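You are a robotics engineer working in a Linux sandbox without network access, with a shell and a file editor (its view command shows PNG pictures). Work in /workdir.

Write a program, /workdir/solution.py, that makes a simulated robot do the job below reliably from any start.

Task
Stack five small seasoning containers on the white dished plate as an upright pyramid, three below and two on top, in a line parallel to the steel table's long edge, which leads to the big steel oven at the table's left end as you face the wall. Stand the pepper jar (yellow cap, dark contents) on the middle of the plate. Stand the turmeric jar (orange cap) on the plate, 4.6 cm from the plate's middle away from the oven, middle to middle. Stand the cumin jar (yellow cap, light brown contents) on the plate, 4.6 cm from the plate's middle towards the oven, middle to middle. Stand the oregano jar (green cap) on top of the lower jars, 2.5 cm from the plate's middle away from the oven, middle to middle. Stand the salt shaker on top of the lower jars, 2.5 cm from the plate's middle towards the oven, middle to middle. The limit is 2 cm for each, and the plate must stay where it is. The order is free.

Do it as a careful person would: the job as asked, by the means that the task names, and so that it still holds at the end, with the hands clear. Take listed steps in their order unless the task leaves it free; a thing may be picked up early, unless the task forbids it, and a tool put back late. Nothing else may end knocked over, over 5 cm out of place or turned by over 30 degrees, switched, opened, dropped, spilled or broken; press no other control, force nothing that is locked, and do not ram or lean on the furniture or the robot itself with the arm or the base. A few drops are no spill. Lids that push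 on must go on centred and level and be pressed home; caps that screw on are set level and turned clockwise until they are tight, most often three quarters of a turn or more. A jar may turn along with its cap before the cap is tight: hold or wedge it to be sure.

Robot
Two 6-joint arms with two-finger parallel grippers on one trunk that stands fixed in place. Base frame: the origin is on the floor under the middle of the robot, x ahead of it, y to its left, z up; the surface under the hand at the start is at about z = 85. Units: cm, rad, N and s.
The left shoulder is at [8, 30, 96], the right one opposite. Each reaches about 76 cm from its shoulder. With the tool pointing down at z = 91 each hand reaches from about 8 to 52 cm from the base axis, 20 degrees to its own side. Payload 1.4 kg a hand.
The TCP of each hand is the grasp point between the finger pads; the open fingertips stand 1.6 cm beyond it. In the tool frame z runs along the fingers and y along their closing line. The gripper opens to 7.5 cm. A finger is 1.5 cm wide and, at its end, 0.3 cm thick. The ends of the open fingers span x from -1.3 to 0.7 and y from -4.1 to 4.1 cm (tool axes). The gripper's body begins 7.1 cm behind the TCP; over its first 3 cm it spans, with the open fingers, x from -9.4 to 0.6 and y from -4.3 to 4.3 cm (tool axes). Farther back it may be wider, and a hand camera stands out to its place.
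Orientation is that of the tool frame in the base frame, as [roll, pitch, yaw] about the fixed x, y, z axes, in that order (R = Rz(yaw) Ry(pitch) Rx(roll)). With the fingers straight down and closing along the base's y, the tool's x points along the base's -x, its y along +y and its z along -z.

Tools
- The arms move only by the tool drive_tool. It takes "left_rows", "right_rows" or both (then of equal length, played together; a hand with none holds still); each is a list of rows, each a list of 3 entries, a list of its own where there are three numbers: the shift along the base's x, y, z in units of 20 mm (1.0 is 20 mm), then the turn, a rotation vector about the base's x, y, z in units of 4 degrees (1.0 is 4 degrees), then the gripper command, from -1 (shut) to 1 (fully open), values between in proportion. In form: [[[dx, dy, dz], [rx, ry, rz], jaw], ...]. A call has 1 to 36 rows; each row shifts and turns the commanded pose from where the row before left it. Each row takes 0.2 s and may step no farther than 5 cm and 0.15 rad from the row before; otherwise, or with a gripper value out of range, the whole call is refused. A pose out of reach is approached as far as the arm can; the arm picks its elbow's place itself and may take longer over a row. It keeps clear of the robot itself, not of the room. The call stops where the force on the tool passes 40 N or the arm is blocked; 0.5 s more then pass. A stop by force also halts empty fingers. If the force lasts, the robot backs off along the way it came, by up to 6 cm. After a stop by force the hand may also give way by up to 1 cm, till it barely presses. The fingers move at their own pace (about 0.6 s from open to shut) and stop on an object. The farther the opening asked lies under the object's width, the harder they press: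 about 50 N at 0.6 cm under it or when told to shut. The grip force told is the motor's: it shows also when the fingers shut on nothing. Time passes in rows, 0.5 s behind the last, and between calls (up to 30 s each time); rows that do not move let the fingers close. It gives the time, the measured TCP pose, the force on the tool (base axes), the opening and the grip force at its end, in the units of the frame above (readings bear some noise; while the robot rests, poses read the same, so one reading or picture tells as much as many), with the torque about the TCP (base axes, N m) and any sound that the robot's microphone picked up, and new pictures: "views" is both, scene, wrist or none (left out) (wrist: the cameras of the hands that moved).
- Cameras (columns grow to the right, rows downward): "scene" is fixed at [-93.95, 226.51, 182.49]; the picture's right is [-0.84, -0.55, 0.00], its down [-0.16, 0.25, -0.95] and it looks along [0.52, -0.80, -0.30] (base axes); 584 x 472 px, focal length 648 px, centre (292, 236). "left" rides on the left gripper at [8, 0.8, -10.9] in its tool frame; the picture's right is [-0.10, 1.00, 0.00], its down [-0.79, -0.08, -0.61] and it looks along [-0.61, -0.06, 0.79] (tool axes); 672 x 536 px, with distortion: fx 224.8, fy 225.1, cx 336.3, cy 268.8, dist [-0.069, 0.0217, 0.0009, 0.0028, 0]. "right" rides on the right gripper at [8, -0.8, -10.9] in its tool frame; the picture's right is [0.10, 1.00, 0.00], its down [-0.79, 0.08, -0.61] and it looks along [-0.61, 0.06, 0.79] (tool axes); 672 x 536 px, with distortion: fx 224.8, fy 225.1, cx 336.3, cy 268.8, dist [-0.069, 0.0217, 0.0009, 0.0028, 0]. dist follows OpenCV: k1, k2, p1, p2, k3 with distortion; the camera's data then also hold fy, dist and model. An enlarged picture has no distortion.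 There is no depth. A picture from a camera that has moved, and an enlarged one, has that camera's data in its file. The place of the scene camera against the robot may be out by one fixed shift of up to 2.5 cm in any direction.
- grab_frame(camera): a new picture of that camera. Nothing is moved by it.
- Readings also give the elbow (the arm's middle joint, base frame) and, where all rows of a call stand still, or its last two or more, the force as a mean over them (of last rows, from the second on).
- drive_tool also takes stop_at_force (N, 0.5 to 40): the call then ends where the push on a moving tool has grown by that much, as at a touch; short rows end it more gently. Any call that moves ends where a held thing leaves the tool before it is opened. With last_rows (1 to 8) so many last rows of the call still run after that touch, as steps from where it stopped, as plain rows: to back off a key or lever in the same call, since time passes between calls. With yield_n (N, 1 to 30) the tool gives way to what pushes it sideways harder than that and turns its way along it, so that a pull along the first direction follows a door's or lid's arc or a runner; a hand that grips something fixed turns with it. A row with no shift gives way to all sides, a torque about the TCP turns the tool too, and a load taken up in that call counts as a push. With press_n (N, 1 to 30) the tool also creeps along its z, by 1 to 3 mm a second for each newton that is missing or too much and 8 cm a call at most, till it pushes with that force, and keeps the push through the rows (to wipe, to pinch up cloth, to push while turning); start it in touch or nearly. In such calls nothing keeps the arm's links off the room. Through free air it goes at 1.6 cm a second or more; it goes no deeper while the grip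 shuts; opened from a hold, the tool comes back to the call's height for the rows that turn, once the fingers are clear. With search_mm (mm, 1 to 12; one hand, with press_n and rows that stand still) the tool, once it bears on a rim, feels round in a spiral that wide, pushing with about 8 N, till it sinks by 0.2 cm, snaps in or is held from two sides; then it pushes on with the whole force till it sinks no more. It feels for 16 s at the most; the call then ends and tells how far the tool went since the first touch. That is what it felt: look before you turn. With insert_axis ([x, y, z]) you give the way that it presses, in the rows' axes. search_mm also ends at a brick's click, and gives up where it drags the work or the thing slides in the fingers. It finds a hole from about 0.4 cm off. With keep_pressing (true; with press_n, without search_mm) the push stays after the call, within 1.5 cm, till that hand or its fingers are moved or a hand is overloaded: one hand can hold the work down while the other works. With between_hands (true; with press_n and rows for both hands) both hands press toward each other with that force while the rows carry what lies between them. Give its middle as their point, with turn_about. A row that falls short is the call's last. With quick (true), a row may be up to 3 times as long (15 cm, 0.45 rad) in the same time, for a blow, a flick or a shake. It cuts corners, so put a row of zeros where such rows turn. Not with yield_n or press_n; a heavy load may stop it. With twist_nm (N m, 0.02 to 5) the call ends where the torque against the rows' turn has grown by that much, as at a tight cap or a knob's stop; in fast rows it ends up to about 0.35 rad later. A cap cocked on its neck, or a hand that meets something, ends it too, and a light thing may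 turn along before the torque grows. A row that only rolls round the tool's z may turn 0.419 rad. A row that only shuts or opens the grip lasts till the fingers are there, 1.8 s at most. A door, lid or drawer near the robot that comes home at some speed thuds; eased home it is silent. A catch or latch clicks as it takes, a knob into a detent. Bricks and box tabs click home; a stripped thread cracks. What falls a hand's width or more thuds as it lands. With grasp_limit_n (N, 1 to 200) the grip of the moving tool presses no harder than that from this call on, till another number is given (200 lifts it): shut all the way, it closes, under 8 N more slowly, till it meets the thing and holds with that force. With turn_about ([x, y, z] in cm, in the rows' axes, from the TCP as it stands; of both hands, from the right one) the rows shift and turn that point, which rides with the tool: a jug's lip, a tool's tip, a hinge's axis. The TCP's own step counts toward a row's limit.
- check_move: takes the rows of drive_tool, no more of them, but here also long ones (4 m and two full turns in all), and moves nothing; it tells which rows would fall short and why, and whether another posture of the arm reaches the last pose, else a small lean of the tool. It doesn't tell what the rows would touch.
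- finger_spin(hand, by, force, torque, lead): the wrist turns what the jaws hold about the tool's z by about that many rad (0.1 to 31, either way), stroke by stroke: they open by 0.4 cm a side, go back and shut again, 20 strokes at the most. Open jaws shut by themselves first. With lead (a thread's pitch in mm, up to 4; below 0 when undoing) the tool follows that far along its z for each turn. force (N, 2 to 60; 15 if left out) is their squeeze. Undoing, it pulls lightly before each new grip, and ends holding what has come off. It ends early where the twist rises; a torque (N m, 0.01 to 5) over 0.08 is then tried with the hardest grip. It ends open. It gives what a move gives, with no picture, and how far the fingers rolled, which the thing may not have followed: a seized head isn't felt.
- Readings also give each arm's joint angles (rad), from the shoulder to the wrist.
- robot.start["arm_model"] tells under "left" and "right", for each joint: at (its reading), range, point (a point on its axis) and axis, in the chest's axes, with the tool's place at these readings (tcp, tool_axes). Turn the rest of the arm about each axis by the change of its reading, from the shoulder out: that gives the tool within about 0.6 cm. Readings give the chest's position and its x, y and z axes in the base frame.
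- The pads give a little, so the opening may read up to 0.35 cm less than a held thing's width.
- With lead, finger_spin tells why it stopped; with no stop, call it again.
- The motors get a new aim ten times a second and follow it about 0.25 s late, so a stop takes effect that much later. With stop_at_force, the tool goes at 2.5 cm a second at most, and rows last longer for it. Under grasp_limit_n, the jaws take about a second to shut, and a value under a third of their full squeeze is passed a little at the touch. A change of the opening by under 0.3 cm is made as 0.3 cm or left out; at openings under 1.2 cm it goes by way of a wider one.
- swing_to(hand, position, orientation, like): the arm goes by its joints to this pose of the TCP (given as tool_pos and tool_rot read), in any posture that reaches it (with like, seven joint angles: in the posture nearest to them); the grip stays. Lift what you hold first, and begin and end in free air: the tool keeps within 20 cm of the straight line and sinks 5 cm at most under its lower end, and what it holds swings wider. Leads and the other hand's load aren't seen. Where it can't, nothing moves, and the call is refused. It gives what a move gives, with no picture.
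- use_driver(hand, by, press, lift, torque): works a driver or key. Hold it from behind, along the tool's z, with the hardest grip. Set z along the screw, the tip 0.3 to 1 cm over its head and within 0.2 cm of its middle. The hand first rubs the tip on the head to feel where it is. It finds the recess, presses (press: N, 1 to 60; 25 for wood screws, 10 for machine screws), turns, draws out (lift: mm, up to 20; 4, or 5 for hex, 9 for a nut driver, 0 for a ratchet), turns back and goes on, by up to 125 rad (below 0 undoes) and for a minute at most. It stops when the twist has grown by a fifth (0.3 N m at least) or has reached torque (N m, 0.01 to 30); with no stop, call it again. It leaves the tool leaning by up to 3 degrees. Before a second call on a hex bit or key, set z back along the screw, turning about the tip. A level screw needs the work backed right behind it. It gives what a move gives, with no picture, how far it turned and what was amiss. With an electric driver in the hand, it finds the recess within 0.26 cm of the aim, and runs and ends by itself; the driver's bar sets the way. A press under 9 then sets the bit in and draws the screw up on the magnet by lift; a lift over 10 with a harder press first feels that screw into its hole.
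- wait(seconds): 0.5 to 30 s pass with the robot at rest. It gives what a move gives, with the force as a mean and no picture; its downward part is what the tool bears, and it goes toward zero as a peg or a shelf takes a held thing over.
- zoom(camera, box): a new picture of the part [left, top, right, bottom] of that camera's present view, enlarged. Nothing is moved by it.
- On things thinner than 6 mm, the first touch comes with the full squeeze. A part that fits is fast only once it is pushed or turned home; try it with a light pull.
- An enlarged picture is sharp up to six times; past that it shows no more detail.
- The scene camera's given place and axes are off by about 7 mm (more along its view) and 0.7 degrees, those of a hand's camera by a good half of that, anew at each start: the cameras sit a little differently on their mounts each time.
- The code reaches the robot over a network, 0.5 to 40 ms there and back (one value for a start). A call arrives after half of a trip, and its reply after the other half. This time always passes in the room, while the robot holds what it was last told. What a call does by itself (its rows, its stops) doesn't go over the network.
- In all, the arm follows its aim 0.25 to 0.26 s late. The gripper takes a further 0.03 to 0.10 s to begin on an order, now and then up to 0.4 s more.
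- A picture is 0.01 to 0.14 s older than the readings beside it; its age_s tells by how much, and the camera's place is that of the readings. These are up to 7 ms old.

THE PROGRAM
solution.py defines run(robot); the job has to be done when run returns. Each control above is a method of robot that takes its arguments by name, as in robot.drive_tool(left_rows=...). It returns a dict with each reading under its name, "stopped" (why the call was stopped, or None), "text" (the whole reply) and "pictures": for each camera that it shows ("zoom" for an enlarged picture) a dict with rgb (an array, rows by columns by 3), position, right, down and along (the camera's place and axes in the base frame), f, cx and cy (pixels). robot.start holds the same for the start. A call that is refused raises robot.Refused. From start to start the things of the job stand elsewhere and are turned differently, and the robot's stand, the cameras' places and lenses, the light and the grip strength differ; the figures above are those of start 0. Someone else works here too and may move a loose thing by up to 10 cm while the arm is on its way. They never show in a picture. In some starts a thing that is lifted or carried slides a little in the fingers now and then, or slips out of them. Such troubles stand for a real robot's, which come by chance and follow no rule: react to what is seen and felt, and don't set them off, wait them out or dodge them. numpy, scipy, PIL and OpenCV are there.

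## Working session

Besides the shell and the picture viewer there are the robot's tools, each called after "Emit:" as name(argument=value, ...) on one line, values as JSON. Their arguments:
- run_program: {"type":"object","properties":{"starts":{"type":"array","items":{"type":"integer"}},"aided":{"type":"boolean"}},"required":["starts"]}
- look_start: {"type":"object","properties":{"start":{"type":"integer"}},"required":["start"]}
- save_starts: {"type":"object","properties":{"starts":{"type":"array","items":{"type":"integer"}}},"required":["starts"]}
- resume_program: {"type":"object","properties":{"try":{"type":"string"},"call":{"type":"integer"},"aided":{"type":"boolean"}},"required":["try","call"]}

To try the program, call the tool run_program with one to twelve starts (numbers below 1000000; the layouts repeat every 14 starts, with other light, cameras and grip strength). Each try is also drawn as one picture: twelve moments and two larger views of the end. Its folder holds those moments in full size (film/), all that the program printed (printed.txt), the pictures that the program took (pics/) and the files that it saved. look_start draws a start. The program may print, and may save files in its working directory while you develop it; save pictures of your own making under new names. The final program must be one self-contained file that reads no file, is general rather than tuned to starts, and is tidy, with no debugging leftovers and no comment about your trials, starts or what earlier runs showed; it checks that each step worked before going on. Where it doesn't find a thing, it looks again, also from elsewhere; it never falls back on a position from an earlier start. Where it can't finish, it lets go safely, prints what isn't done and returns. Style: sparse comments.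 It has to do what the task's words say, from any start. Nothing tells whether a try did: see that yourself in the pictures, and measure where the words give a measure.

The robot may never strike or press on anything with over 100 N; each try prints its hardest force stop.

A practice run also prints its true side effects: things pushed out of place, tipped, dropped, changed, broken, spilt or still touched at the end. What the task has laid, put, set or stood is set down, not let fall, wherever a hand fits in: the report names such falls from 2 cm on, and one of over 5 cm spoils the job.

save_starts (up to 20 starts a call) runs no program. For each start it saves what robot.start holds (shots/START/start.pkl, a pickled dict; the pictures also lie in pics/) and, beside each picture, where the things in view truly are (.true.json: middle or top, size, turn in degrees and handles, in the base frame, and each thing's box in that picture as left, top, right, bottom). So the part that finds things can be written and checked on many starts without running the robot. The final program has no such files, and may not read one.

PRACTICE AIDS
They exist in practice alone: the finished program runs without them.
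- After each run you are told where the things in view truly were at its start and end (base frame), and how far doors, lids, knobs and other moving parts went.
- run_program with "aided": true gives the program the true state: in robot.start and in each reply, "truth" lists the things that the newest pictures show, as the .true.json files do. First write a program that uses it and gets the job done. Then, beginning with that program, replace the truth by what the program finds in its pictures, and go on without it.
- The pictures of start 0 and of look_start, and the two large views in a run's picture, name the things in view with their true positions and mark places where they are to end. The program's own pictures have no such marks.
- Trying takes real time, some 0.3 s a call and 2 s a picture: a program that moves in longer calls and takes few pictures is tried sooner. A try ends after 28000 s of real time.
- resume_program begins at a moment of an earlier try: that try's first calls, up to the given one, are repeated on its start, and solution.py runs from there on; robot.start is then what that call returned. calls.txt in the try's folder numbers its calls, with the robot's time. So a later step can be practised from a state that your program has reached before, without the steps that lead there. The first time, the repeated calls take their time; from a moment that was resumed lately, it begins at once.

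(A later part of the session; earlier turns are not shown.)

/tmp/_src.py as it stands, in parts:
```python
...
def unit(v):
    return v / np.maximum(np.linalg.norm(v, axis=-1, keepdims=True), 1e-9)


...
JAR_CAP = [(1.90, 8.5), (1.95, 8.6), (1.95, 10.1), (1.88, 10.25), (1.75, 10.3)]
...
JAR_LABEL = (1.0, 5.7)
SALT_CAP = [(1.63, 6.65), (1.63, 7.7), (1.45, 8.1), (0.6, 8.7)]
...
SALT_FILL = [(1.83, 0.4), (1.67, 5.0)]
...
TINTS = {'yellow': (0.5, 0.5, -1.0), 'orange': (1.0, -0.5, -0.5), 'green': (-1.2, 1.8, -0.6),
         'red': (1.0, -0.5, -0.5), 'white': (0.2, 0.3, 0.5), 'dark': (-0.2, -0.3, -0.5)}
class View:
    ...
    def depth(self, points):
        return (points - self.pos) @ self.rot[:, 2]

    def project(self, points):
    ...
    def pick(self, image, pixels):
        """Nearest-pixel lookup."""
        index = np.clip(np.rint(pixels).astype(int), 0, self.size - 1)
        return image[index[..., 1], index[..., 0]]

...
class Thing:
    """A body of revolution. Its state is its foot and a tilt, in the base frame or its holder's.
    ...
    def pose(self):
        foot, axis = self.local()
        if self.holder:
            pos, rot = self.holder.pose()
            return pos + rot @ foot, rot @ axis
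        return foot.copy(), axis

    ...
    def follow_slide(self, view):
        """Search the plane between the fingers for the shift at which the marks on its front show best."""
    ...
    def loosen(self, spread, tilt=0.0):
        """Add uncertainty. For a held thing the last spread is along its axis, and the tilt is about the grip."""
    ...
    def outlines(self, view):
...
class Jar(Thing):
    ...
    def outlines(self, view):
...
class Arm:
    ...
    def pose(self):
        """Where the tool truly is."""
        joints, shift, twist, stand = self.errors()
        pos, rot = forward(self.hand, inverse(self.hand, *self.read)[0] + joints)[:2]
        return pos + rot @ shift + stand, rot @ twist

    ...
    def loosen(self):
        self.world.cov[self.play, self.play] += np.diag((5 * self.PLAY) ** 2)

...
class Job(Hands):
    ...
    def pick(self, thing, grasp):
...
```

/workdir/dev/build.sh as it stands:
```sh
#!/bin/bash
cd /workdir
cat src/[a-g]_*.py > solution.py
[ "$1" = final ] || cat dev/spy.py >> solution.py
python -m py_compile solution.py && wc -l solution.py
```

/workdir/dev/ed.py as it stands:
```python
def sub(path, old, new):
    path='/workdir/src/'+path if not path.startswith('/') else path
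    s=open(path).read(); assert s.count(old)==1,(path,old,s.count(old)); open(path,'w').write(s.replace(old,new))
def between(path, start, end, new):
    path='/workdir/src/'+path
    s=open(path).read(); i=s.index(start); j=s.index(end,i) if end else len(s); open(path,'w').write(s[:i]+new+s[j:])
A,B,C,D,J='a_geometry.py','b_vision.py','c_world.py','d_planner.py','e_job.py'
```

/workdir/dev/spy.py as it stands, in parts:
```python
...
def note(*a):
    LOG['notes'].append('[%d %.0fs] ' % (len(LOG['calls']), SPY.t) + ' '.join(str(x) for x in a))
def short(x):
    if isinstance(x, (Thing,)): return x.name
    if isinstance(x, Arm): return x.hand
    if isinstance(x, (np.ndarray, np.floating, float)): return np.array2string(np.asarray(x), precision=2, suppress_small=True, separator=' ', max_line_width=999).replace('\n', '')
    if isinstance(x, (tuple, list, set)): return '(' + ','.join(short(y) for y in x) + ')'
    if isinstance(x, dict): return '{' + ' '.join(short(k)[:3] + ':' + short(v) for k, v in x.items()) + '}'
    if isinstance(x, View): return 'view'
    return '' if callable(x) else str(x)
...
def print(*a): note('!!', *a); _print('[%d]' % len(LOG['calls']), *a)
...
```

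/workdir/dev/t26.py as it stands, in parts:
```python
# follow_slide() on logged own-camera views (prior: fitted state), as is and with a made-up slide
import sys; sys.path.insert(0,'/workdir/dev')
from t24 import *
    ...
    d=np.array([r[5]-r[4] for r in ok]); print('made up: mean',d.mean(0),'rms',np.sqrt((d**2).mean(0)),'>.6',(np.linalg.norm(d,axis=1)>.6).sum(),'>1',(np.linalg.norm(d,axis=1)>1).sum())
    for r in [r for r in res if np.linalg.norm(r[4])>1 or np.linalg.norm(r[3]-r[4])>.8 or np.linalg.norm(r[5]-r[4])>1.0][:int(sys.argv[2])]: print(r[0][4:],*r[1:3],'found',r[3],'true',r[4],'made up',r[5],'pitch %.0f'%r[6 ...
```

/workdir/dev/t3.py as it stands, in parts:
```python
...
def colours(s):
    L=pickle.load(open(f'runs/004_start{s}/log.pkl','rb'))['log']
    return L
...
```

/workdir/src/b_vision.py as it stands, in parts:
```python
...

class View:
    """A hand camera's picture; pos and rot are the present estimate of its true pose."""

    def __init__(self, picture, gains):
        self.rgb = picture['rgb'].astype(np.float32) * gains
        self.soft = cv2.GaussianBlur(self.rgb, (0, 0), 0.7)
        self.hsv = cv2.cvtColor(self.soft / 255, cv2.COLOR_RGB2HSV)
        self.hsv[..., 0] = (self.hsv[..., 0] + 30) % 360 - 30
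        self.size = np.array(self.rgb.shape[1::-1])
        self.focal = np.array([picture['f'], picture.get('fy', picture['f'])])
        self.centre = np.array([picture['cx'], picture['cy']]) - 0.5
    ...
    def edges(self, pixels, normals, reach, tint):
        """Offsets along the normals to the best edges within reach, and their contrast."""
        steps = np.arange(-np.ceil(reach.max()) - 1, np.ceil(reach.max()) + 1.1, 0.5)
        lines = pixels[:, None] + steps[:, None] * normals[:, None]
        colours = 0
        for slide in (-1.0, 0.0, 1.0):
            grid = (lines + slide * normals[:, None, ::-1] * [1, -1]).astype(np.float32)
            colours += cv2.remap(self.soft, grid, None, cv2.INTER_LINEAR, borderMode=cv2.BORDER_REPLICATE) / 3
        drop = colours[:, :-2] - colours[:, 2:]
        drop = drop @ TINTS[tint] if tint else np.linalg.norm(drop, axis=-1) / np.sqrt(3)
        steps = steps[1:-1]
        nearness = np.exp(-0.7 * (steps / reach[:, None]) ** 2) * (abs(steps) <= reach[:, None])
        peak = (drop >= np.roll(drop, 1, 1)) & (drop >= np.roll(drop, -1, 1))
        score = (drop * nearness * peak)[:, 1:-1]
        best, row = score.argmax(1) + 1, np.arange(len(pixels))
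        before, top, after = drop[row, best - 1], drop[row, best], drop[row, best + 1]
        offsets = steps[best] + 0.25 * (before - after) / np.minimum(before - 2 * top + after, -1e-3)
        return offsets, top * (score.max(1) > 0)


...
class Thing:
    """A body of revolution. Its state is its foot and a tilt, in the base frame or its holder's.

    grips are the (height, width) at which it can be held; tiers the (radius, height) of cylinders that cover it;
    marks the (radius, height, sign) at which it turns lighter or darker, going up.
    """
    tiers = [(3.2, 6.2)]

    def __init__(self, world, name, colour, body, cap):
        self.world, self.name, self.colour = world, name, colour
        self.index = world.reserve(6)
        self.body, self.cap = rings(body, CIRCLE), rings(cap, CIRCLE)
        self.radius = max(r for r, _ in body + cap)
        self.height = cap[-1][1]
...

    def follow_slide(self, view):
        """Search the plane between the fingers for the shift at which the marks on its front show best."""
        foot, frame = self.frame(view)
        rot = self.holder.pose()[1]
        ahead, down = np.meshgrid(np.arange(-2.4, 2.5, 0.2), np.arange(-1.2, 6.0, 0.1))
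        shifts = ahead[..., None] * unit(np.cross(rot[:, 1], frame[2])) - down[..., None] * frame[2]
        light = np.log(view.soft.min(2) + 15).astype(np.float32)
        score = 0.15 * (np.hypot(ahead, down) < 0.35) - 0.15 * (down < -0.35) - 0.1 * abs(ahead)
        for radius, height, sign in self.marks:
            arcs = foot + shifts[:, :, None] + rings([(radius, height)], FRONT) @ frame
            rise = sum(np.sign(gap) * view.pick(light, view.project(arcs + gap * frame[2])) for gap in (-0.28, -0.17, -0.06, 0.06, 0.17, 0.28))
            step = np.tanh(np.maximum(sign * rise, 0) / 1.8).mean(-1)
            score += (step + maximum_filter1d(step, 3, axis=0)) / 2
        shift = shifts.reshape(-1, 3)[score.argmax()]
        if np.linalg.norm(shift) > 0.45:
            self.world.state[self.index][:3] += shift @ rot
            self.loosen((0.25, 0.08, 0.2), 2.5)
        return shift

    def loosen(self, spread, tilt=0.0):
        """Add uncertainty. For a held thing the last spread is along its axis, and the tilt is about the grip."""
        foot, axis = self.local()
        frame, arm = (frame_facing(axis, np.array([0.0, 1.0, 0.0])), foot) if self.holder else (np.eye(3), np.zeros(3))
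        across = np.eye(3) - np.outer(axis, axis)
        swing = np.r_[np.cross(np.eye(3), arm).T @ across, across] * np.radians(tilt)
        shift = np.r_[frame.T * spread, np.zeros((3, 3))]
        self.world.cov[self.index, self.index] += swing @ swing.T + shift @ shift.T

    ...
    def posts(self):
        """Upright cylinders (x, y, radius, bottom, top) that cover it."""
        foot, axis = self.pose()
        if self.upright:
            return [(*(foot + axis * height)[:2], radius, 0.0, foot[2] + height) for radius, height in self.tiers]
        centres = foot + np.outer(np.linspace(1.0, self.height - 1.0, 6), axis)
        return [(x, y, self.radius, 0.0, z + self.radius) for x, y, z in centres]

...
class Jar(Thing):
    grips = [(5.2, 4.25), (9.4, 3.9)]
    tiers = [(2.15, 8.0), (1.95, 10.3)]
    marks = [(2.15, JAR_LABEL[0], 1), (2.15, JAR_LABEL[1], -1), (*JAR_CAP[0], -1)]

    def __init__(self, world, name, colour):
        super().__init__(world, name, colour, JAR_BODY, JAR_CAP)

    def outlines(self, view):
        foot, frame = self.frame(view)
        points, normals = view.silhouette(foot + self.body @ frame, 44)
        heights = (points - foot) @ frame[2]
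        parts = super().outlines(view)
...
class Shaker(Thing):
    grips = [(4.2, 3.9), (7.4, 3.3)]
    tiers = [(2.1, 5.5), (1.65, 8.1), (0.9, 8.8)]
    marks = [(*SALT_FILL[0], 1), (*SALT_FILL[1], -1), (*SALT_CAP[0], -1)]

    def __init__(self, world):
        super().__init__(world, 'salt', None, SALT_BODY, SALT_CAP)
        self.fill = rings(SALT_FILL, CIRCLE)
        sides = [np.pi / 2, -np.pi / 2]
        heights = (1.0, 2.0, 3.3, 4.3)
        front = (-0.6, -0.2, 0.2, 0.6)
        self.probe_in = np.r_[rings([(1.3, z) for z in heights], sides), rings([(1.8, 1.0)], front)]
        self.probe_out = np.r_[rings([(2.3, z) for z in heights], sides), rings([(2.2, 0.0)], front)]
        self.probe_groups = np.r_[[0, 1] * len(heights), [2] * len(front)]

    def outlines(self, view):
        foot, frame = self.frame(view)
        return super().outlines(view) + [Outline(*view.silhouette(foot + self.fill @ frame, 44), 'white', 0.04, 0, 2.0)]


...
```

View /tmp/o.png

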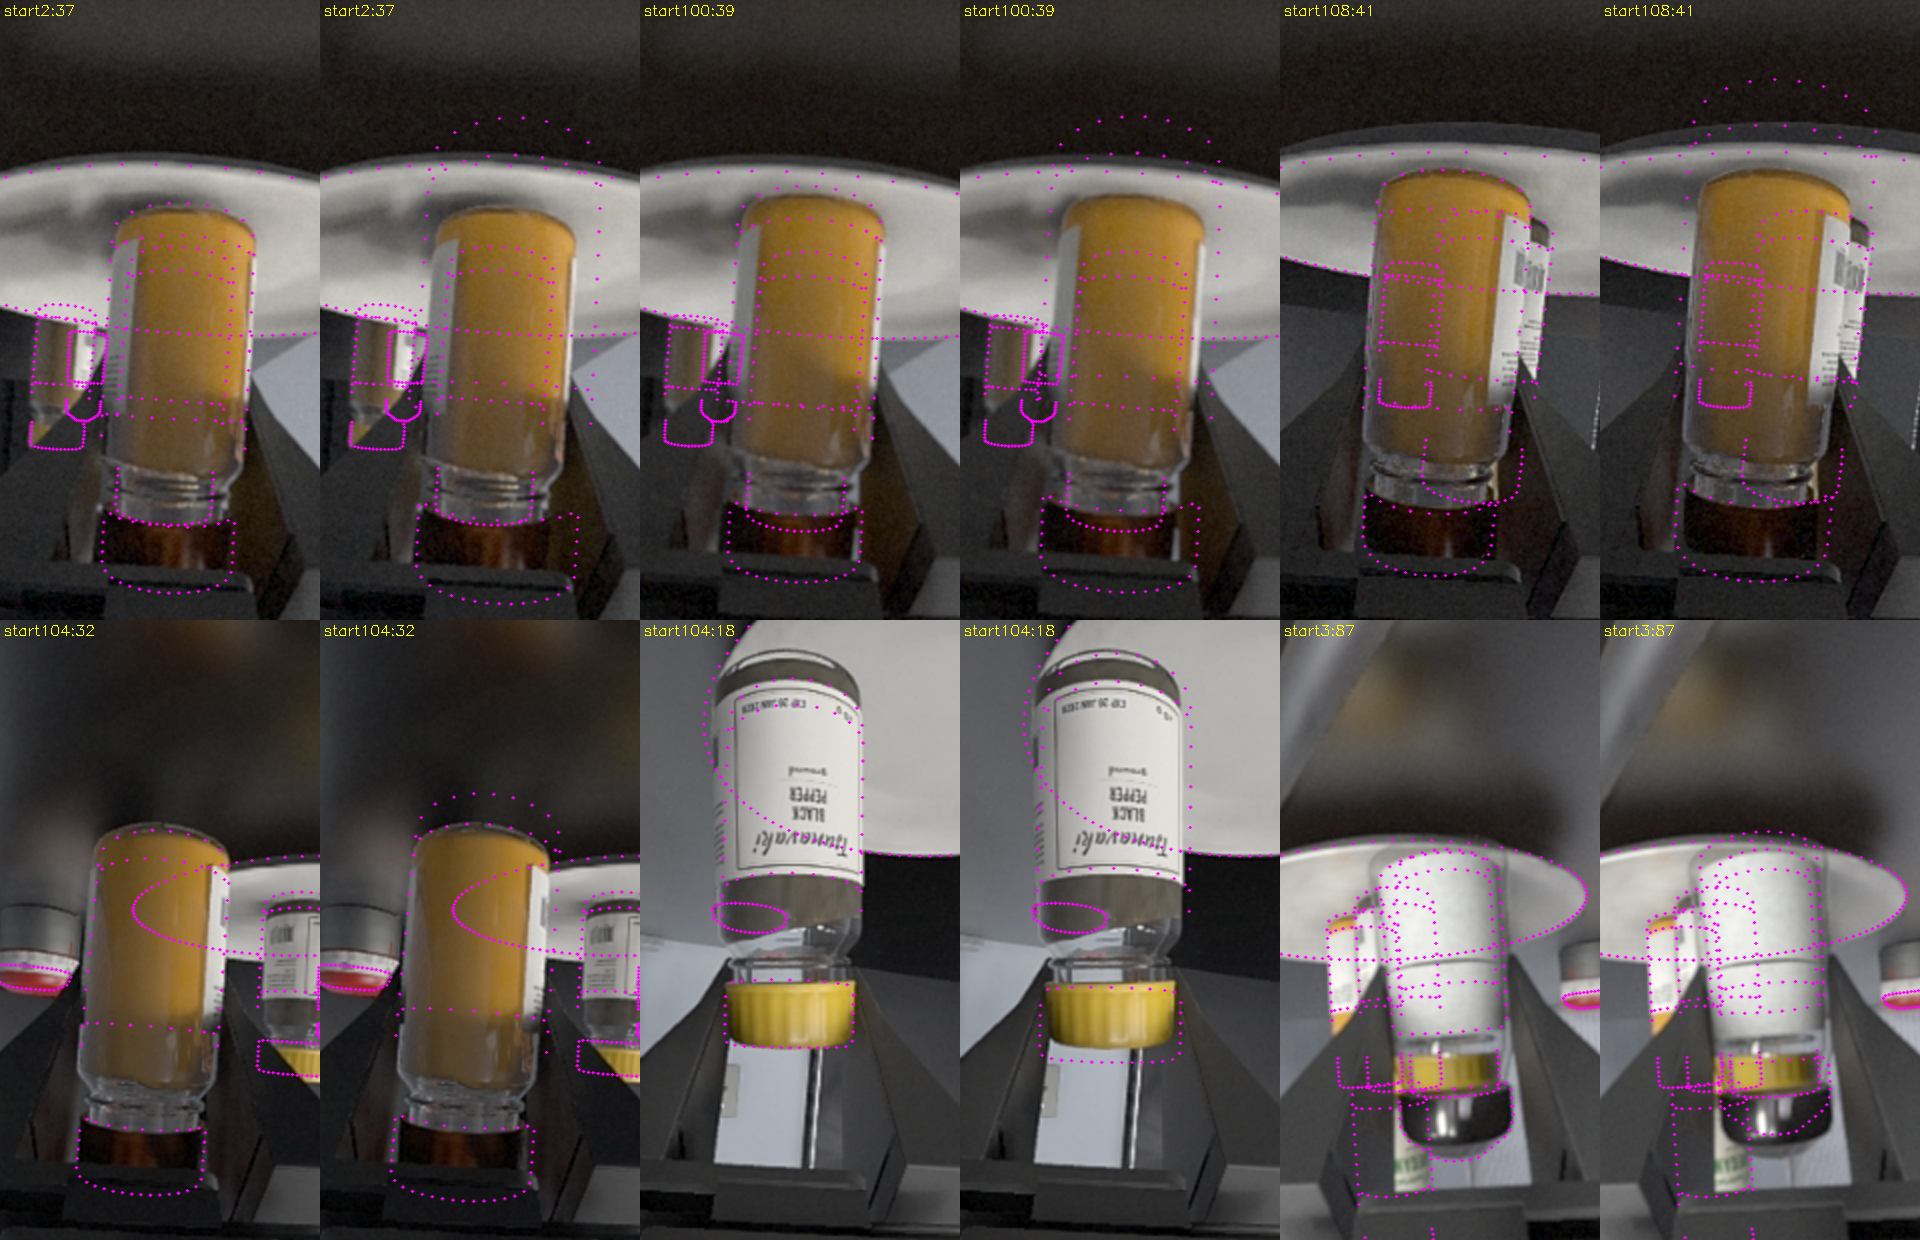

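```bash
cd /workdir && python - <<'EOF'
import sys; sys.path.insert(0,'/workdir/dev')
from ed import *
between(B,"    def follow_slide","    def loosen(self, spread",'''    def follow_slide(self, view):
        """Search the plane between the fingers for the shift at which its outlines show best."""
        axis, rot = self.pose()[1], self.holder.pose()[1]
        ahead, down = np.meshgrid(np.arange(-2.4, 2.5, 0.2), np.arange(-1.2, 6.0, 0.1))
        shifts = ahead[..., None] * unit(np.cross(rot[:, 1], axis)) - down[..., None] * axis
        light = np.log(view.soft + 15)
        score = 0.15 * (np.hypot(ahead, down) < 0.35) - 0.15 * (down < -0.35) - 0.08 * abs(ahead)
        for outline in self.outlines(view):
            pixels = view.project(outline.points + shifts[:, :, None])
            gap = 0.1 * view.focal[0] / np.maximum(view.depth(outline.points), 5.0)[:, None] * outline.normals
            drop = sum(np.sign(k) * view.pick(light, pixels - k * gap) for k in (-2, -0.8, 0.8, 2))
            step = np.tanh(np.maximum(contrast_of(drop, outline.tint), 0)).mean(-1)
            score += outline.worth * (step + maximum_filter1d(step, 3, axis=0)) / 2
        shift = shifts.reshape(-1, 3)[score.argmax()]
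        if np.linalg.norm(shift) > 0.45:
            self.world.state[self.index][:3] += shift @ rot
            self.loosen((0.25, 0.08, 0.2), 2.5)
        return shift

''')
sub(B,"""        drop = colours[:, :-2] - colours[:, 2:]
        drop = drop @ TINTS[tint] if tint else np.linalg.norm(drop, axis=-1) / np.sqrt(3)
""","""        drop = contrast_of(colours[:, :-2] - colours[:, 2:], tint)
""")
sub(B,"\n\nclass View:",'''

def contrast_of(drop, tint):
    """How much a change of colour looks like the edge of something with this tint, or of anything."""
    return drop @ TINTS[tint] if tint else np.linalg.norm(drop, axis=-1) / np.sqrt(3)


class View:''')
sub(B,"""cover it;
    marks the (radius, height, sign) at which it turns lighter or darker, going up.
""","""cover it.
""")
sub(B,"    marks = [(2.15, JAR_LABEL[0], 1), (2.15, JAR_LABEL[1], -1), (*JAR_CAP[0], -1)]\n","")
sub(B,"    marks = [(*SALT_FILL[0], 1), (*SALT_FILL[1], -1), (*SALT_CAP[0], -1)]\n","")
EOF
sed -i 's/np.linalg.norm(r\[4\])>1 or np.linalg.norm(r\[3\]-r\[4\])>.8/np.linalg.norm(r[3]-r[4])>.8/' dev/t26.py; time python dev/t26.py 012,013,014 40
```

```text
708 still: triggered 1 >.8 0
made up: mean [ 0.05 -0.02] rms [0.22 0.12] >.6 14 >1 0
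start2 29 turmeric found [-0.2 -0. ] true [-1.44 -0.18] made up [-0.66  0.03] pitch 52
start3 84 salt found [0.2 0. ] true [-0.65 -0.08] made up [ 0.08 -0.02] pitch 51
start12 76 salt found [-0.   0.2] true [-0.79 -0.03] made up [-0.05  0.18] pitch 47
start15 46 cumin found [0.19 0.11] true [-1.65  1.32] made up [-1.08  0.76] pitch 50
start15 48 cumin found [0.2  0.11] true [-1.86  1.34] made up [-1.09  0.75] pitch 50
start15 49 cumin found [ 0.2 -0.1] true [-1.81  1.11] made up [-1.95  1.25] pitch 48
start15 50 cumin found [ 0.2 -0.2] true [-1.72  1.04] made up [-1.93  1.2 ] pitch 48
start15 52 cumin found [ 0. -0.] true [-2.09  1.18] made up [-2.24  1.34] pitch 49
start15 54 cumin found [-0.  -0.1] true [-1.68  1.18] made up [-0.87  1.28] pitch 48
start15 56 cumin found [-0.  -0.1] true [-1.85  1.09] made up [-2.01  1.24] pitch 48
start15 96 salt found [-1.15 -1.64] true [-1.11 -1.78] made up [-0.04 -1.46] pitch 54
start15 97 salt found [-0.22 -2.39] true [-1.73 -2.61] made up [-0.02 -2.41] pitch 52
start5 62 oregano found [ 0. -0.] true [-0.69  0.65] made up [0.05 0.04] pitch 75
start100 29 turmeric found [-0.   0.1] true [-1.14 -0.11] made up [-0.47  0.04] pitch 52
start101 73 salt found [ 0.2 -0. ] true [-0.63 -0.09] made up [ 0.32 -0.07] pitch 51
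start102 45 cumin found [-0.   0.1] true [-1.14  0.02] made up [-0.09  0.06] pitch 66
start102 46 cumin found [-1.6  -0.01] true [-1.78 -0.01] made up [ 0.5  -1.06] pitch 66
start102 50 cumin found [0.2 0. ] true [-1.61  2.7 ] made up [-1.55  2.55] pitch 65
start102 51 cumin found [ 1.2 -0.1] true [-1.95  2.69] made up [0.07 1.4 ] pitch 64
start102 52 cumin found [-0.21  0.09] true [-2.69  2.9 ] made up [-1.01  1.56] pitch 60
start102 53 cumin found [ 1.8  -0.29] true [-2.6   2.88] made up [ 1.73 -0.23] pitch 56
start102 55 cumin found [ 1.6 -0.2] true [-2.64  2.96] made up [ 1.58 -0.19] pitch 56
start102 57 cumin found [ 0.6  -0.19] true [-2.76  2.97] made up [ 0.66 -0.16] pitch 51
start103 48 cumin found [ 0.2 -0.1] true [ 0.95 -0.48] made up [ 0.51 -0.18] pitch 43
start103 64 oregano found [ 0. -0.] true [-0.36  0.83] made up [-0.09  0.02] pitch 75
start103 65 oregano found [2.27 0.82] true [-1.96  2.82] made up [-0.17  1.93] pitch 76
start103 66 oregano found [2.4  0.28] true [-0.21  2.39] made up [0.52 1.92] pitch 62
start103 68 oregano found [1.2  0.29] true [-1.    2.99] made up [0.36 1.89] pitch 61
real	0m36.660s
user	1m10.507s
sys	0m1.566s
```

```bash
cd /workdir && sed -i '/^        return shift$/{x;s/^/x/;/^x$/{x;b};x}' src/b_vision.py && grep -n "return shift" src/b_vision.py; time python dev/t27.py 012,013,014
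```

```text
167:    return shift
264:        return shift
own 768 rms [0.2  0.17 0.07] >.6: 26 share 0.85 <.4: 0 tilt rms 1.4
other 446 rms [0.11 0.12 0.07] >.6: 1 share 0.93 <.4: 0 tilt rms 0.8
last rms [0.11 0.12 0.05] max [0.36 0.54 0.21]
012_start2 turmeric 29:0.9/1.0 30:0.9/0.7 31:0.9/0.9 32:0.9/0.8 33:0.8/0.5 34z:1.0/0.4 35:0.8/0.3 36z:1.0/0.4 37:0.8/0.3 38z:1.0/0.4 39:0.8/0.4 40z:1.0/0.4 41:0.8/0.4 42z:1.0/0.4
012_start2 cumin 48:1.0/0.5 49:0.9/0.8 50:0.9/0.6 51:1.0/0.5 52:0.9/0.2 53z:-1.0/0.2 54:0.9/0.2 55z:-1.0/0.1 56:0.9/0.2 57z:-1.0/0.1 58:0.9/0.2 59z:-1.0/0.1
012_start3 turmeric 29:1.0/0.9 30:0.9/0.6 31:0.9/0.4 32:0.9/0.4 33:0.9/0.3 34z:0.9/0.1 35:1.0/0.1 36z:0.9/0.1 37:1.0/0.2 38z:0.9/0.1 39:1.0/0.1 40z:0.9/0.1 41:1.0/0.2 42z:0.9/0.2
012_start5 cumin 51:0.6/0.4 52:0.7/0.4 53:0.6/0.6 54z:0.7/0.9 55:0.7/1.0 56z:0.9/0.4 57:0.7/0.3 58z:0.9/0.4
014_start100 turmeric 29:0.8/0.7 30:0.8/0.5 31:0.8/0.7 32z:1.0/0.4 33:0.8/0.8 34z:1.0/0.4 35:0.9/0.8 36z:1.0/0.4 37:0.8/0.8 38z:0.6/0.4 39:0.9/0.8 40z:1.0/0.4
real	5m37.712s
user	11m9.636s
sys	0m1.205s
```

```bash
cd /workdir && dev/build.sh && cat > dev/score.py <<'EOF'
# summary of runs from the spy's notes: troubles, slides
import sys,os,re
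for r in sorted(os.listdir('/workdir/runs')):
    if r[:3] in sys.argv[1].split(',') and os.path.exists(f'/workdir/runs/{r}/notes.txt'):
        L=open(f'/workdir/runs/{r}/notes.txt').read().split('\n')
        print(r,'|'.join(re.sub(r' +',' ',l.replace('!!','').replace('the ',''))[:60] for l in L if '!!' in l or 'SLIDE' in l or 'SOUND' in l),L[-1].split()[-1][:4])
EOF
cat >> dev/spy.py <<'EOF'
_fs = Thing.follow_slide
def follow_slide(self, view):
    before = self.foot; _fs(self, view); d = self.foot - before
    if np.linalg.norm(d) > 0.01: note('SLIDE', self.name, short(d.round(1)))
Thing.follow_slide = follow_slide
EOF
dev/build.sh; ls runs/014_start103 runs/014_start103/film | head -30; du -sh runs; df -h /workdir | tail -1
```

```text
1698 solution.py
1703 solution.py
runs/014_start103:
calls.txt
film
film.png
log.pkl
notes.txt
pics
printed.txt
solution.py

runs/014_start103/film:
00_0s.png
01_17s.png
02_34s.png
03_55s.png
04_73s.png
05_94s.png
06_124s.png
07_149s.png
08_180s.png
09_222s.png
10_261s.png
11_305s.png
1.8G	runs
/dev/vda        252G  3.5G   78G   5% /
```

Emit:
run_program(starts=[103,113,114,115,116,117,118,119,120,121,122,123], aided=true)

```text
start 103: the program ran to its end; ended at 277 s after 203 calls; force stops 0; side effects: none; picture: runs/015_start103/film.png
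truly, at the start (base frame, cm): spice jar middle [56.1, -17.0, 90.0], turned -97.0 degrees; side plate middle [57.5, 3.0, 86.0], turned -90.0 degrees; spice jar middle [57.5, -23.0, 90.0], turned -90.0 degrees; spice jar middle [65.3, 28.3, 90.0], turned -179.0 degrees; spice jar middle [74.9, -11.1, 90.0], turned -163.0 degrees; salt shaker middle [59.3, 26.9, 89.4], turned 178.0 degrees; lid middle [57.5, -23.0, 94.4], turned -90.0 degrees; lid middle [56.1, -17.0, 94.4], turned -97.0 degrees; lid middle [65.3, 28.3, 94.4], turned -179.0 degrees; lid middle [74.9, -11.1, 94.4], turned -163.0 degrees
truly, at the end (base frame, cm): spice jar middle [57.5, 3.2, 90.6], turned -31.0 degrees; side plate middle [57.5, 3.0, 86.0], turned -90.0 degrees; spice jar middle [57.5, -1.6, 90.6], turned -31.0 degrees; spice jar middle [57.6, 8.0, 90.6], turned 108.0 degrees; spice jar middle [57.8, 0.4, 101.0], turned -148.0 degrees; steel table top top [71.6, 45.0, 85.0], turned -90.0 degrees; salt shaker middle [57.6, 5.7, 100.4], turned 133.0 degrees; lid middle [57.6, 8.0, 95.1], turned 108.0 degrees; lid middle [57.8, 0.4, 105.4], turned -148.0 degrees; lid middle [57.5, 3.2, 95.1], turned -31.0 degrees
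truly, parts that move: dial turns from 0 (shut) to 355 (open) degrees: 0 at the start, 0 to 0 on the way, 0 at the end
[203] The pyramid stands.

start 113: the program ran to its end; ended at 272 s after 204 calls; force stops 0; side effects: none; picture: runs/015_start113/film.png
truly, at the start (base frame, cm): spice jar middle [42.6, -8.6, 90.0], turned -92.0 degrees; side plate middle [58.7, 16.8, 86.0], turned -90.0 degrees; spice jar middle [48.5, -26.8, 90.0], turned 177.0 degrees; spice jar middle [70.3, 41.2, 90.0], turned -2.0 degrees; spice jar middle [50.4, -4.8, 90.0], turned -14.0 degrees; salt shaker middle [46.2, 30.7, 89.4], turned 96.0 degrees; lid middle [48.5, -26.8, 94.4], turned 177.0 degrees; lid middle [42.6, -8.6, 94.4], turned -92.0 degrees; lid middle [50.4, -4.8, 94.4], turned -14.0 degrees; lid middle [70.3, 41.2, 94.4], turned -2.0 degrees; box lid middle [72.6, 33.0, 72.0], turned -90.0 degrees; dial middle [73.0, 13.1, 89.8], turned to 0.0 degrees (shut 0.0, open 355.0); kitchen timer middle [73.0, 13.1, 86.7], turned -90.0 degrees
truly, at the end (base frame, cm): spice jar middle [58.9, 16.8, 90.6], turned -67.0 degrees; side plate middle [58.7, 16.8, 86.0], turned -90.0 degrees; spice jar middle [59.0, 12.0, 90.6], turned -111.0 degrees; spice jar middle [59.0, 21.6, 90.6], turned -80.0 degrees; spice jar middle [59.0, 14.4, 101.0], turned 4.0 degrees; steel table top top [61.6, 45.0, 85.0], turned -90.0 degrees; salt shaker middle [59.0, 19.5, 100.4], turned 42.0 degrees; lid middle [59.0, 21.6, 95.1], turned -80.0 degrees; lid middle [59.0, 14.4, 105.4], turned 4.0 degrees; lid middle [58.9, 16.8, 95.1], turned -67.0 degrees; lid middle [59.0, 12.0, 95.1], turned -111.0 degrees
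truly, parts that move: dial turns from 0 (shut) to 355 (open) degrees: 0 at the start, 0 to 0 on the way, 0 at the end
[204] The pyramid stands.

start 114: the program ran to its end; ended at 275 s after 205 calls; force stops 0; side effects: none; picture: runs/015_start114/film.png
truly, at the start (base frame, cm): spice jar middle [49.6, -10.8, 90.0], turned 1.0 degrees; side plate middle [50.2, 7.3, 86.0], turned -90.0 degrees; spice jar middle [55.7, -22.3, 90.0], turned 95.0 degrees; spice jar middle [59.4, 22.1, 90.0], turned -174.0 degrees; spice jar middle [69.9, -2.0, 90.0], turned 5.0 degrees; salt shaker middle [60.0, 31.7, 89.4], turned -161.0 degrees; lid middle [55.7, -22.3, 94.4], turned 95.0 degrees; lid middle [59.4, 22.1, 94.4], turned -174.0 degrees; lid middle [49.6, -10.8, 94.4], turned 1.0 degrees; dial middle [73.0, 8.6, 89.8], turned to 0.0 degrees (shut 0.0, open 355.0); kitchen timer middle [73.0, 8.6, 86.7], turned -90.0 degrees; lid middle [69.9, -2.0, 94.4], turned 5.0 degrees
truly, at the end (base frame, cm): spice jar middle [50.1, 7.7, 90.6], turned 20.0 degrees; side plate middle [50.2, 7.3, 86.0], turned -90.0 degrees; spice jar middle [49.7, 3.1, 90.6], turned 167.0 degrees; spice jar middle [50.2, 12.3, 90.6], turned 115.0 degrees; spice jar middle [49.9, 5.3, 101.0], turned 17.0 degrees; steel table top top [61.6, 45.0, 85.0], turned -90.0 degrees; salt shaker middle [50.1, 10.0, 100.4], turned 120.0 degrees; lid middle [50.2, 12.3, 95.1], turned 115.0 degrees; lid middle [49.9, 5.3, 105.4], turned 17.0 degrees; lid middle [50.1, 7.7, 95.1], turned 20.0 degrees; lid middle [49.7, 3.1, 95.1], turned 167.0 degrees
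truly, parts that move: dial turns from 0 (shut) to 355 (open) degrees: 0 at the start, 0 to 0 on the way, 0 at the end
[205] The pyramid stands.

start 115: the program ran to its end; ended at 279 s after 199 calls; force stops 0; side effects: none; picture: runs/015_start115/film.png
truly, at the start (base frame, cm): spice jar middle [50.9, -10.1, 90.0], turned 176.0 degrees; side plate middle [53.5, 10.0, 86.0], turned -90.0 degrees; spice jar middle [51.2, -29.1, 90.0], turned -89.0 degrees; spice jar middle [62.5, 24.9, 90.0], turned -176.0 degrees; spice jar middle [62.1, -15.5, 90.0], turned 157.0 degrees; steel table top top [66.6, 50.0, 85.0], turned -90.0 degrees; salt shaker middle [59.2, 33.6, 89.4], turned -98.0 degrees; lid middle [51.2, -29.1, 94.4], turned -89.0 degrees; lid middle [62.5, 24.9, 94.4], turned -176.0 degrees; lid middle [50.9, -10.1, 94.4], turned 176.0 degrees; lid middle [62.1, -15.5, 94.4], turned 157.0 degrees; box lid middle [77.6, 38.0, 72.0], turned -90.0 degrees
truly, at the end (base frame, cm): spice jar middle [53.6, 10.1, 90.6], turned -168.0 degrees; side plate middle [53.5, 10.0, 86.0], turned -90.0 degrees; spice jar middle [53.7, 5.6, 90.6], turned -15.0 degrees; spice jar middle [53.3, 14.8, 90.6], turned 100.0 degrees; spice jar middle [53.8, 7.8, 101.0], turned -179.0 degrees; steel table top top [66.6, 50.0, 85.0], turned -90.0 degrees; salt shaker middle [53.2, 12.7, 100.4], turned -164.0 degrees; lid middle [53.3, 14.8, 95.1], turned 100.0 degrees; lid middle [53.8, 7.8, 105.4], turned -179.0 degrees; lid middle [53.6, 10.1, 95.1], turned -168.0 degrees; lid middle [53.7, 5.6, 95.1], turned -15.0 degrees
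truly, parts that move: dial turns from 0 (shut) to 355 (open) degrees: 0 at the start, 0 to 0 on the way, 0 at the end
[199] The pyramid stands.

start 116: the program ran to its end; ended at 282 s after 211 calls; force stops 0; side effects: none; picture: runs/015_start116/film.png
truly, at the start (base frame, cm): spice jar middle [50.1, -23.4, 90.0], turned -7.0 degrees; side plate middle [66.5, 3.7, 86.0], turned -90.0 degrees; spice jar middle [61.0, -23.0, 90.0], turned -90.0 degrees; spice jar middle [65.0, 21.5, 90.0], turned -91.0 degrees; spice jar middle [70.1, -18.1, 90.0], turned -180.0 degrees; steel table top top [51.6, 45.0, 85.0], turned -90.0 degrees; salt shaker middle [67.7, 30.3, 89.4], turned 15.0 degrees; lid middle [50.1, -23.4, 94.4], turned -7.0 degrees; lid middle [65.0, 21.5, 94.4], turned -91.0 degrees; lid middle [61.0, -23.0, 94.4], turned -90.0 degrees; lid middle [70.1, -18.1, 94.4], turned -180.0 degrees
truly, at the end (base frame, cm): spice jar middle [66.9, 3.2, 90.6], turned 17.0 degrees; side plate middle [66.5, 3.8, 86.0], turned -90.0 degrees; spice jar middle [67.1, -1.3, 90.6], turned -30.0 degrees; spice jar middle [67.0, 8.0, 90.6], turned -144.0 degrees; spice jar middle [67.9, 0.7, 101.0], turned -168.0 degrees; steel table top top [51.6, 45.0, 85.0], turned -90.0 degrees; salt shaker middle [67.4, 5.9, 100.4], turned -24.0 degrees
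truly, parts that move: dial turns from 0 (shut) to 355 (open) degrees: 0 at the start, 0 to 0 on the way, 0 at the end
[211] The pyramid stands.

start 117: the program ran to its end; ended at 299 s after 217 calls; force stops 0; side effects: none; picture: runs/015_start117/film.png
truly, at the start (base frame, cm): spice jar middle [56.1, -17.0, 90.0], turned -97.0 degrees; side plate middle [57.5, 3.0, 86.0], turned -90.0 degrees; spice jar middle [57.5, -23.0, 90.0], turned -90.0 degrees; spice jar middle [65.3, 28.3, 90.0], turned -179.0 degrees; spice jar middle [74.9, -11.1, 90.0], turned -163.0 degrees; salt shaker middle [59.3, 26.9, 89.4], turned 178.0 degrees; lid middle [57.5, -23.0, 94.4], turned -90.0 degrees; lid middle [56.1, -17.0, 94.4], turned -97.0 degrees; lid middle [65.3, 28.3, 94.4], turned -179.0 degrees; lid middle [74.9, -11.1, 94.4], turned -163.0 degrees
truly, at the end (base frame, cm): spice jar middle [57.4, 3.3, 90.6], turned -35.0 degrees; side plate middle [57.5, 3.0, 86.0], turned -90.0 degrees; spice jar middle [57.4, -1.5, 90.6], turned -35.0 degrees; spice jar middle [57.4, 8.1, 90.6], turned 108.0 degrees; spice jar middle [57.4, 0.7, 101.0], turned -145.0 degrees; steel table top top [71.6, 45.0, 85.0], turned -90.0 degrees; salt shaker middle [57.5, 5.9, 100.4], turned 122.0 degrees; lid middle [57.4, 8.1, 95.1], turned 108.0 degrees; lid middle [57.4, 0.7, 105.4], turned -145.0 degrees; lid middle [57.4, 3.3, 95.1], turned -35.0 degrees
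truly, parts that move: dial turns from 0 (shut) to 355 (open) degrees: 0 at the start, 0 to 0 on the way, 0 at the end
[217] The pyramid stands.

start 118: the program ran to its end; ended at 262 s after 193 calls; force stops 0; side effects: none; picture: runs/015_start118/film.png
truly, at the start (base frame, cm): spice jar middle [51.4, -22.4, 90.0], turned -90.0 degrees; side plate middle [56.6, 1.5, 86.0], turned -90.0 degrees; spice jar middle [64.0, -38.2, 90.0], turned 94.0 degrees; spice jar middle [49.9, 17.5, 90.0], turned -88.0 degrees; spice jar middle [67.3, -26.9, 90.0], turned -79.0 degrees; salt shaker middle [57.2, 26.5, 89.4], turned -19.0 degrees; lid middle [51.4, -22.4, 94.4], turned -90.0 degrees; lid middle [49.9, 17.5, 94.4], turned -88.0 degrees; lid middle [64.0, -38.2, 94.4], turned 94.0 degrees; lid middle [67.3, -26.9, 94.4], turned -79.0 degrees
truly, at the end (base frame, cm): spice jar middle [56.5, 1.5, 90.6], turned -74.0 degrees; side plate middle [56.6, 1.5, 86.0], turned -90.0 degrees; spice jar middle [56.6, -3.1, 90.6], turned 176.0 degrees; spice jar middle [56.7, 6.3, 90.6], turned -146.0 degrees; spice jar middle [56.9, -0.5, 101.0], turned -49.0 degrees; steel table top top [61.6, 40.0, 85.0], turned -90.0 degrees; salt shaker middle [56.6, 4.0, 100.4], turned -73.0 degrees; lid middle [56.7, 6.3, 95.1], turned -146.0 degrees; lid middle [56.9, -0.5, 105.4], turned -49.0 degrees; lid middle [56.6, -3.1, 95.1], turned 176.0 degrees
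truly, parts that move: dial turns from 0 (shut) to 355 (open) degrees: 0 at the start, 0 to 0 on the way, 0 at the end
[193] The pyramid stands.

start 119: the program ran to its end; ended at 269 s after 192 calls; force stops 0; side effects: none; picture: runs/015_start119/film.png
truly, at the start (base frame, cm): spice jar middle [41.6, -14.7, 90.0], turned -89.0 degrees; side plate middle [44.7, 13.6, 86.0], turned -90.0 degrees; spice jar middle [53.5, -9.0, 90.0], turned -3.0 degrees; spice jar middle [63.6, 29.4, 90.0], turned -91.0 degrees; spice jar middle [63.3, 6.9, 90.0], turned 5.0 degrees; steel table top top [56.6, 45.0, 85.0], turned -90.0 degrees; salt shaker middle [46.7, 38.6, 89.4], turned 22.0 degrees; lid middle [41.6, -14.7, 94.4], turned -89.0 degrees; lid middle [63.6, 29.4, 94.4], turned -91.0 degrees; lid middle [53.5, -9.0, 94.4], turned -3.0 degrees; dial middle [68.0, 16.2, 89.8], turned to 0.0 degrees (shut 0.0, open 355.0); kitchen timer middle [68.0, 16.2, 86.7], turned -90.0 degrees; box lid middle [67.6, 33.0, 72.0], turned -90.0 degrees; lid middle [63.3, 6.9, 94.4], turned 5.0 degrees; box lid middle [67.6, -11.0, 72.0], turned -90.0 degrees
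truly, at the end (base frame, cm): spice jar middle [44.7, 13.7, 90.6], turned -64.0 degrees; side plate middle [44.7, 13.6, 86.0], turned -90.0 degrees; spice jar middle [44.5, 9.1, 90.6], turned 51.0 degrees; spice jar middle [44.7, 18.5, 90.6], turned -163.0 degrees; spice jar middle [44.6, 11.4, 101.0], turned 22.0 degrees; steel table top top [56.6, 45.0, 85.0], turned -90.0 degrees; salt shaker middle [44.7, 16.3, 100.4], turned -61.0 degrees; lid middle [44.7, 18.5, 95.1], turned -163.0 degrees; lid middle [44.6, 11.4, 105.4], turned 22.0 degrees; lid middle [44.7, 13.7, 95.1], turned -64.0 degrees; lid middle [44.5, 9.1, 95.1], turned 51.0 degrees; dial middle [68.0, 16.2, 89.8], turned to 0.0 degrees (shut 0.0, open 355.0)
truly, parts that move: dial turns from 0 (shut) to 355 (open) degrees: 0 at the start, 0 to 0 on the way, 0 at the end
[192] The pyramid stands.

start 120: the program ran to its end; ended at 305 s after 229 calls; force stops 0; side effects: none; picture: runs/015_start120/film.png
truly, at the start (base frame, cm): spice jar middle [43.6, -38.0, 90.0], turned 94.0 degrees; side plate middle [51.2, -17.3, 86.0], turned -90.0 degrees; spice jar middle [53.8, -42.3, 90.0], turned 93.0 degrees; spice jar middle [53.5, 8.2, 90.0], turned 92.0 degrees; spice jar middle [66.5, -31.4, 90.0], turned -144.0 degrees; salt shaker middle [47.8, 1.4, 89.4], turned -90.0 degrees; lid middle [53.5, 8.2, 94.4], turned 92.0 degrees; lid middle [43.6, -38.0, 94.4], turned 94.0 degrees; lid middle [53.8, -42.3, 94.4], turned 93.0 degrees
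truly, at the end (base frame, cm): spice jar middle [51.3, -17.2, 90.6], turned 118.0 degrees; side plate middle [51.2, -17.3, 86.0], turned -90.0 degrees; spice jar middle [51.3, -21.9, 90.6], turned 171.0 degrees; spice jar middle [51.1, -12.4, 90.6], turned 86.0 degrees; spice jar middle [51.5, -19.4, 101.0], turned -131.0 degrees; steel table top top [56.6, 40.0, 85.0], turned -90.0 degrees; salt shaker middle [51.4, -14.9, 100.4], turned -114.0 degrees; lid middle [51.5, -19.4, 105.4], turned -131.0 degrees; lid middle [51.3, -21.9, 95.1], turned 171.0 degrees; lid middle [51.3, -17.2, 95.1], turned 118.0 degrees; lid middle [51.1, -12.4, 95.1], turned 86.0 degrees; dial middle [68.0, -18.5, 89.8], turned to 0.0 degrees (shut 0.0, open 355.0); kitchen timer middle [68.0, -18.5, 86.7], turned -90.0 degrees
truly, parts that move: dial turns from 0 (shut) to 355 (open) degrees: 0 at the start, 0 to 0 on the way, 0 at the end
[179] the salt has to be taken anew
[229] The pyramid stands.

start 121: the program ran to its end; ended at 284 s after 214 calls; force stops 0; side effects: none; picture: runs/015_start121/film.png
truly, at the start (base frame, cm): spice jar middle [54.0, -8.8, 90.0], turned -90.0 degrees; side plate middle [59.1, 7.8, 86.0], turned -90.0 degrees; spice jar middle [63.3, -29.7, 90.0], turned -90.0 degrees; spice jar middle [61.3, 30.2, 90.0], turned -96.0 degrees; spice jar middle [66.5, -16.7, 90.0], turned -16.0 degrees; salt shaker middle [48.4, 35.4, 89.4], turned -82.0 degrees; lid middle [63.3, -29.7, 94.4], turned -90.0 degrees; lid middle [54.0, -8.8, 94.4], turned -90.0 degrees; lid middle [66.5, -16.7, 94.4], turned -16.0 degrees; lid middle [61.3, 30.2, 94.4], turned -96.0 degrees
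truly, at the end (base frame, cm): spice jar middle [59.2, 7.7, 90.6], turned -78.0 degrees; side plate middle [59.1, 7.8, 86.0], turned -90.0 degrees; spice jar middle [59.0, 2.9, 90.6], turned -18.0 degrees; spice jar middle [59.2, 12.6, 90.6], turned -174.0 degrees; spice jar middle [59.1, 5.1, 101.0], turned 3.0 degrees; steel table top top [66.6, 45.0, 85.0], turned -90.0 degrees; salt shaker middle [59.3, 9.9, 100.4], turned -148.0 degrees; lid middle [59.2, 12.6, 95.1], turned -174.0 degrees; lid middle [59.1, 5.1, 105.4], turned 3.0 degrees; lid middle [59.2, 7.7, 95.1], turned -78.0 degrees
truly, parts that move: dial turns from 0 (shut) to 355 (open) degrees: 0 at the start, 0 to 0 on the way, 0 at the end
[214] The pyramid stands.

start 122: the program ran to its end; ended at 280 s after 204 calls; force stops 0; side effects: none; picture: runs/015_start122/film.png
truly, at the start (base frame, cm): spice jar middle [53.8, -34.6, 90.0], turned 179.0 degrees; side plate middle [59.7, -8.5, 86.0], turned -90.0 degrees; spice jar middle [66.5, -49.4, 90.0], turned 90.0 degrees; spice jar middle [69.3, 5.2, 90.0], turned 91.0 degrees; spice jar middle [76.9, -28.3, 90.0], turned 24.0 degrees; steel table top top [66.6, 45.0, 85.0], turned -90.0 degrees; salt shaker middle [47.6, 10.0, 89.4], turned 97.0 degrees; lid middle [53.8, -34.6, 94.4], turned 179.0 degrees; lid middle [69.3, 5.2, 94.4], turned 91.0 degrees; lid middle [66.5, -49.4, 94.4], turned 90.0 degrees; box lid middle [77.6, 33.0, 72.0], turned -90.0 degrees
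truly, at the end (base frame, cm): spice jar middle [59.7, -8.2, 90.6], turned -159.0 degrees; side plate middle [59.7, -8.5, 86.0], turned -90.0 degrees; spice jar middle [59.7, -12.9, 90.6], turned 168.0 degrees; spice jar middle [59.8, -3.4, 90.6], turned 44.0 degrees; spice jar middle [59.9, -10.9, 101.0], turned 41.0 degrees; steel table top top [66.6, 45.0, 85.0], turned -90.0 degrees; salt shaker middle [59.9, -5.9, 100.4], turned 49.0 degrees; lid middle [59.9, -10.9, 105.4], turned 41.0 degrees; lid middle [59.7, -12.9, 95.1], turned 168.0 degrees; lid middle [59.7, -8.2, 95.1], turned -159.0 degrees
truly, parts that move: dial turns from 0 (shut) to 355 (open) degrees: 0 at the start, 0 to 0 on the way, 0 at the end
[204] The pyramid stands.

start 123: the program ran to its end; ended at 356 s after 276 calls; force stops 0; side effects: none; picture: runs/015_start123/film.png
truly, at the start (base frame, cm): spice jar middle [57.7, -31.8, 90.0], turned 175.0 degrees; side plate middle [51.8, -15.6, 86.0], turned -90.0 degrees; spice jar middle [65.2, -38.5, 90.0], turned -93.0 degrees; spice jar middle [60.0, 3.1, 90.0], turned -90.0 degrees; spice jar middle [67.4, -28.6, 90.0], turned 27.0 degrees; steel table top top [61.6, 40.0, 85.0], turned -90.0 degrees; salt shaker middle [43.2, 9.2, 89.4], turned -180.0 degrees; lid middle [57.7, -31.8, 94.4], turned 175.0 degrees; lid middle [65.2, -38.5, 94.4], turned -93.0 degrees; lid middle [67.4, -28.6, 94.4], turned 27.0 degrees; lid middle [60.0, 3.1, 94.4], turned -90.0 degrees; dial middle [73.0, -17.7, 89.8], turned to 0.0 degrees (shut 0.0, open 355.0); kitchen timer middle [73.0, -17.7, 86.7], turned -90.0 degrees
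truly, at the end (base frame, cm): spice jar middle [51.6, -15.5, 90.6], turned -167.0 degrees; side plate middle [51.8, -15.6, 86.0], turned -90.0 degrees; spice jar middle [51.5, -20.0, 90.6], turned -15.0 degrees; spice jar middle [51.9, -10.8, 90.6], turned -131.0 degrees; spice jar middle [51.7, -17.8, 101.0], turned 33.0 degrees; steel table top top [61.6, 40.0, 85.0], turned -90.0 degrees; salt shaker middle [51.9, -13.2, 100.4], turned 138.0 degrees; lid middle [51.7, -17.8, 105.4], turned 33.0 degrees; lid middle [51.5, -20.0, 95.1], turned -15.0 degrees; lid middle [51.6, -15.5, 95.1], turned -167.0 degrees; lid middle [51.9, -10.8, 95.1], turned -131.0 degrees
truly, parts that move: dial turns from 0 (shut) to 355 (open) degrees: 0 at the start, 0 to 0 on the way, 0 at the end
[177] the salt has to be taken anew
[210] the salt has to be taken anew
[276] The pyramid stands.
```

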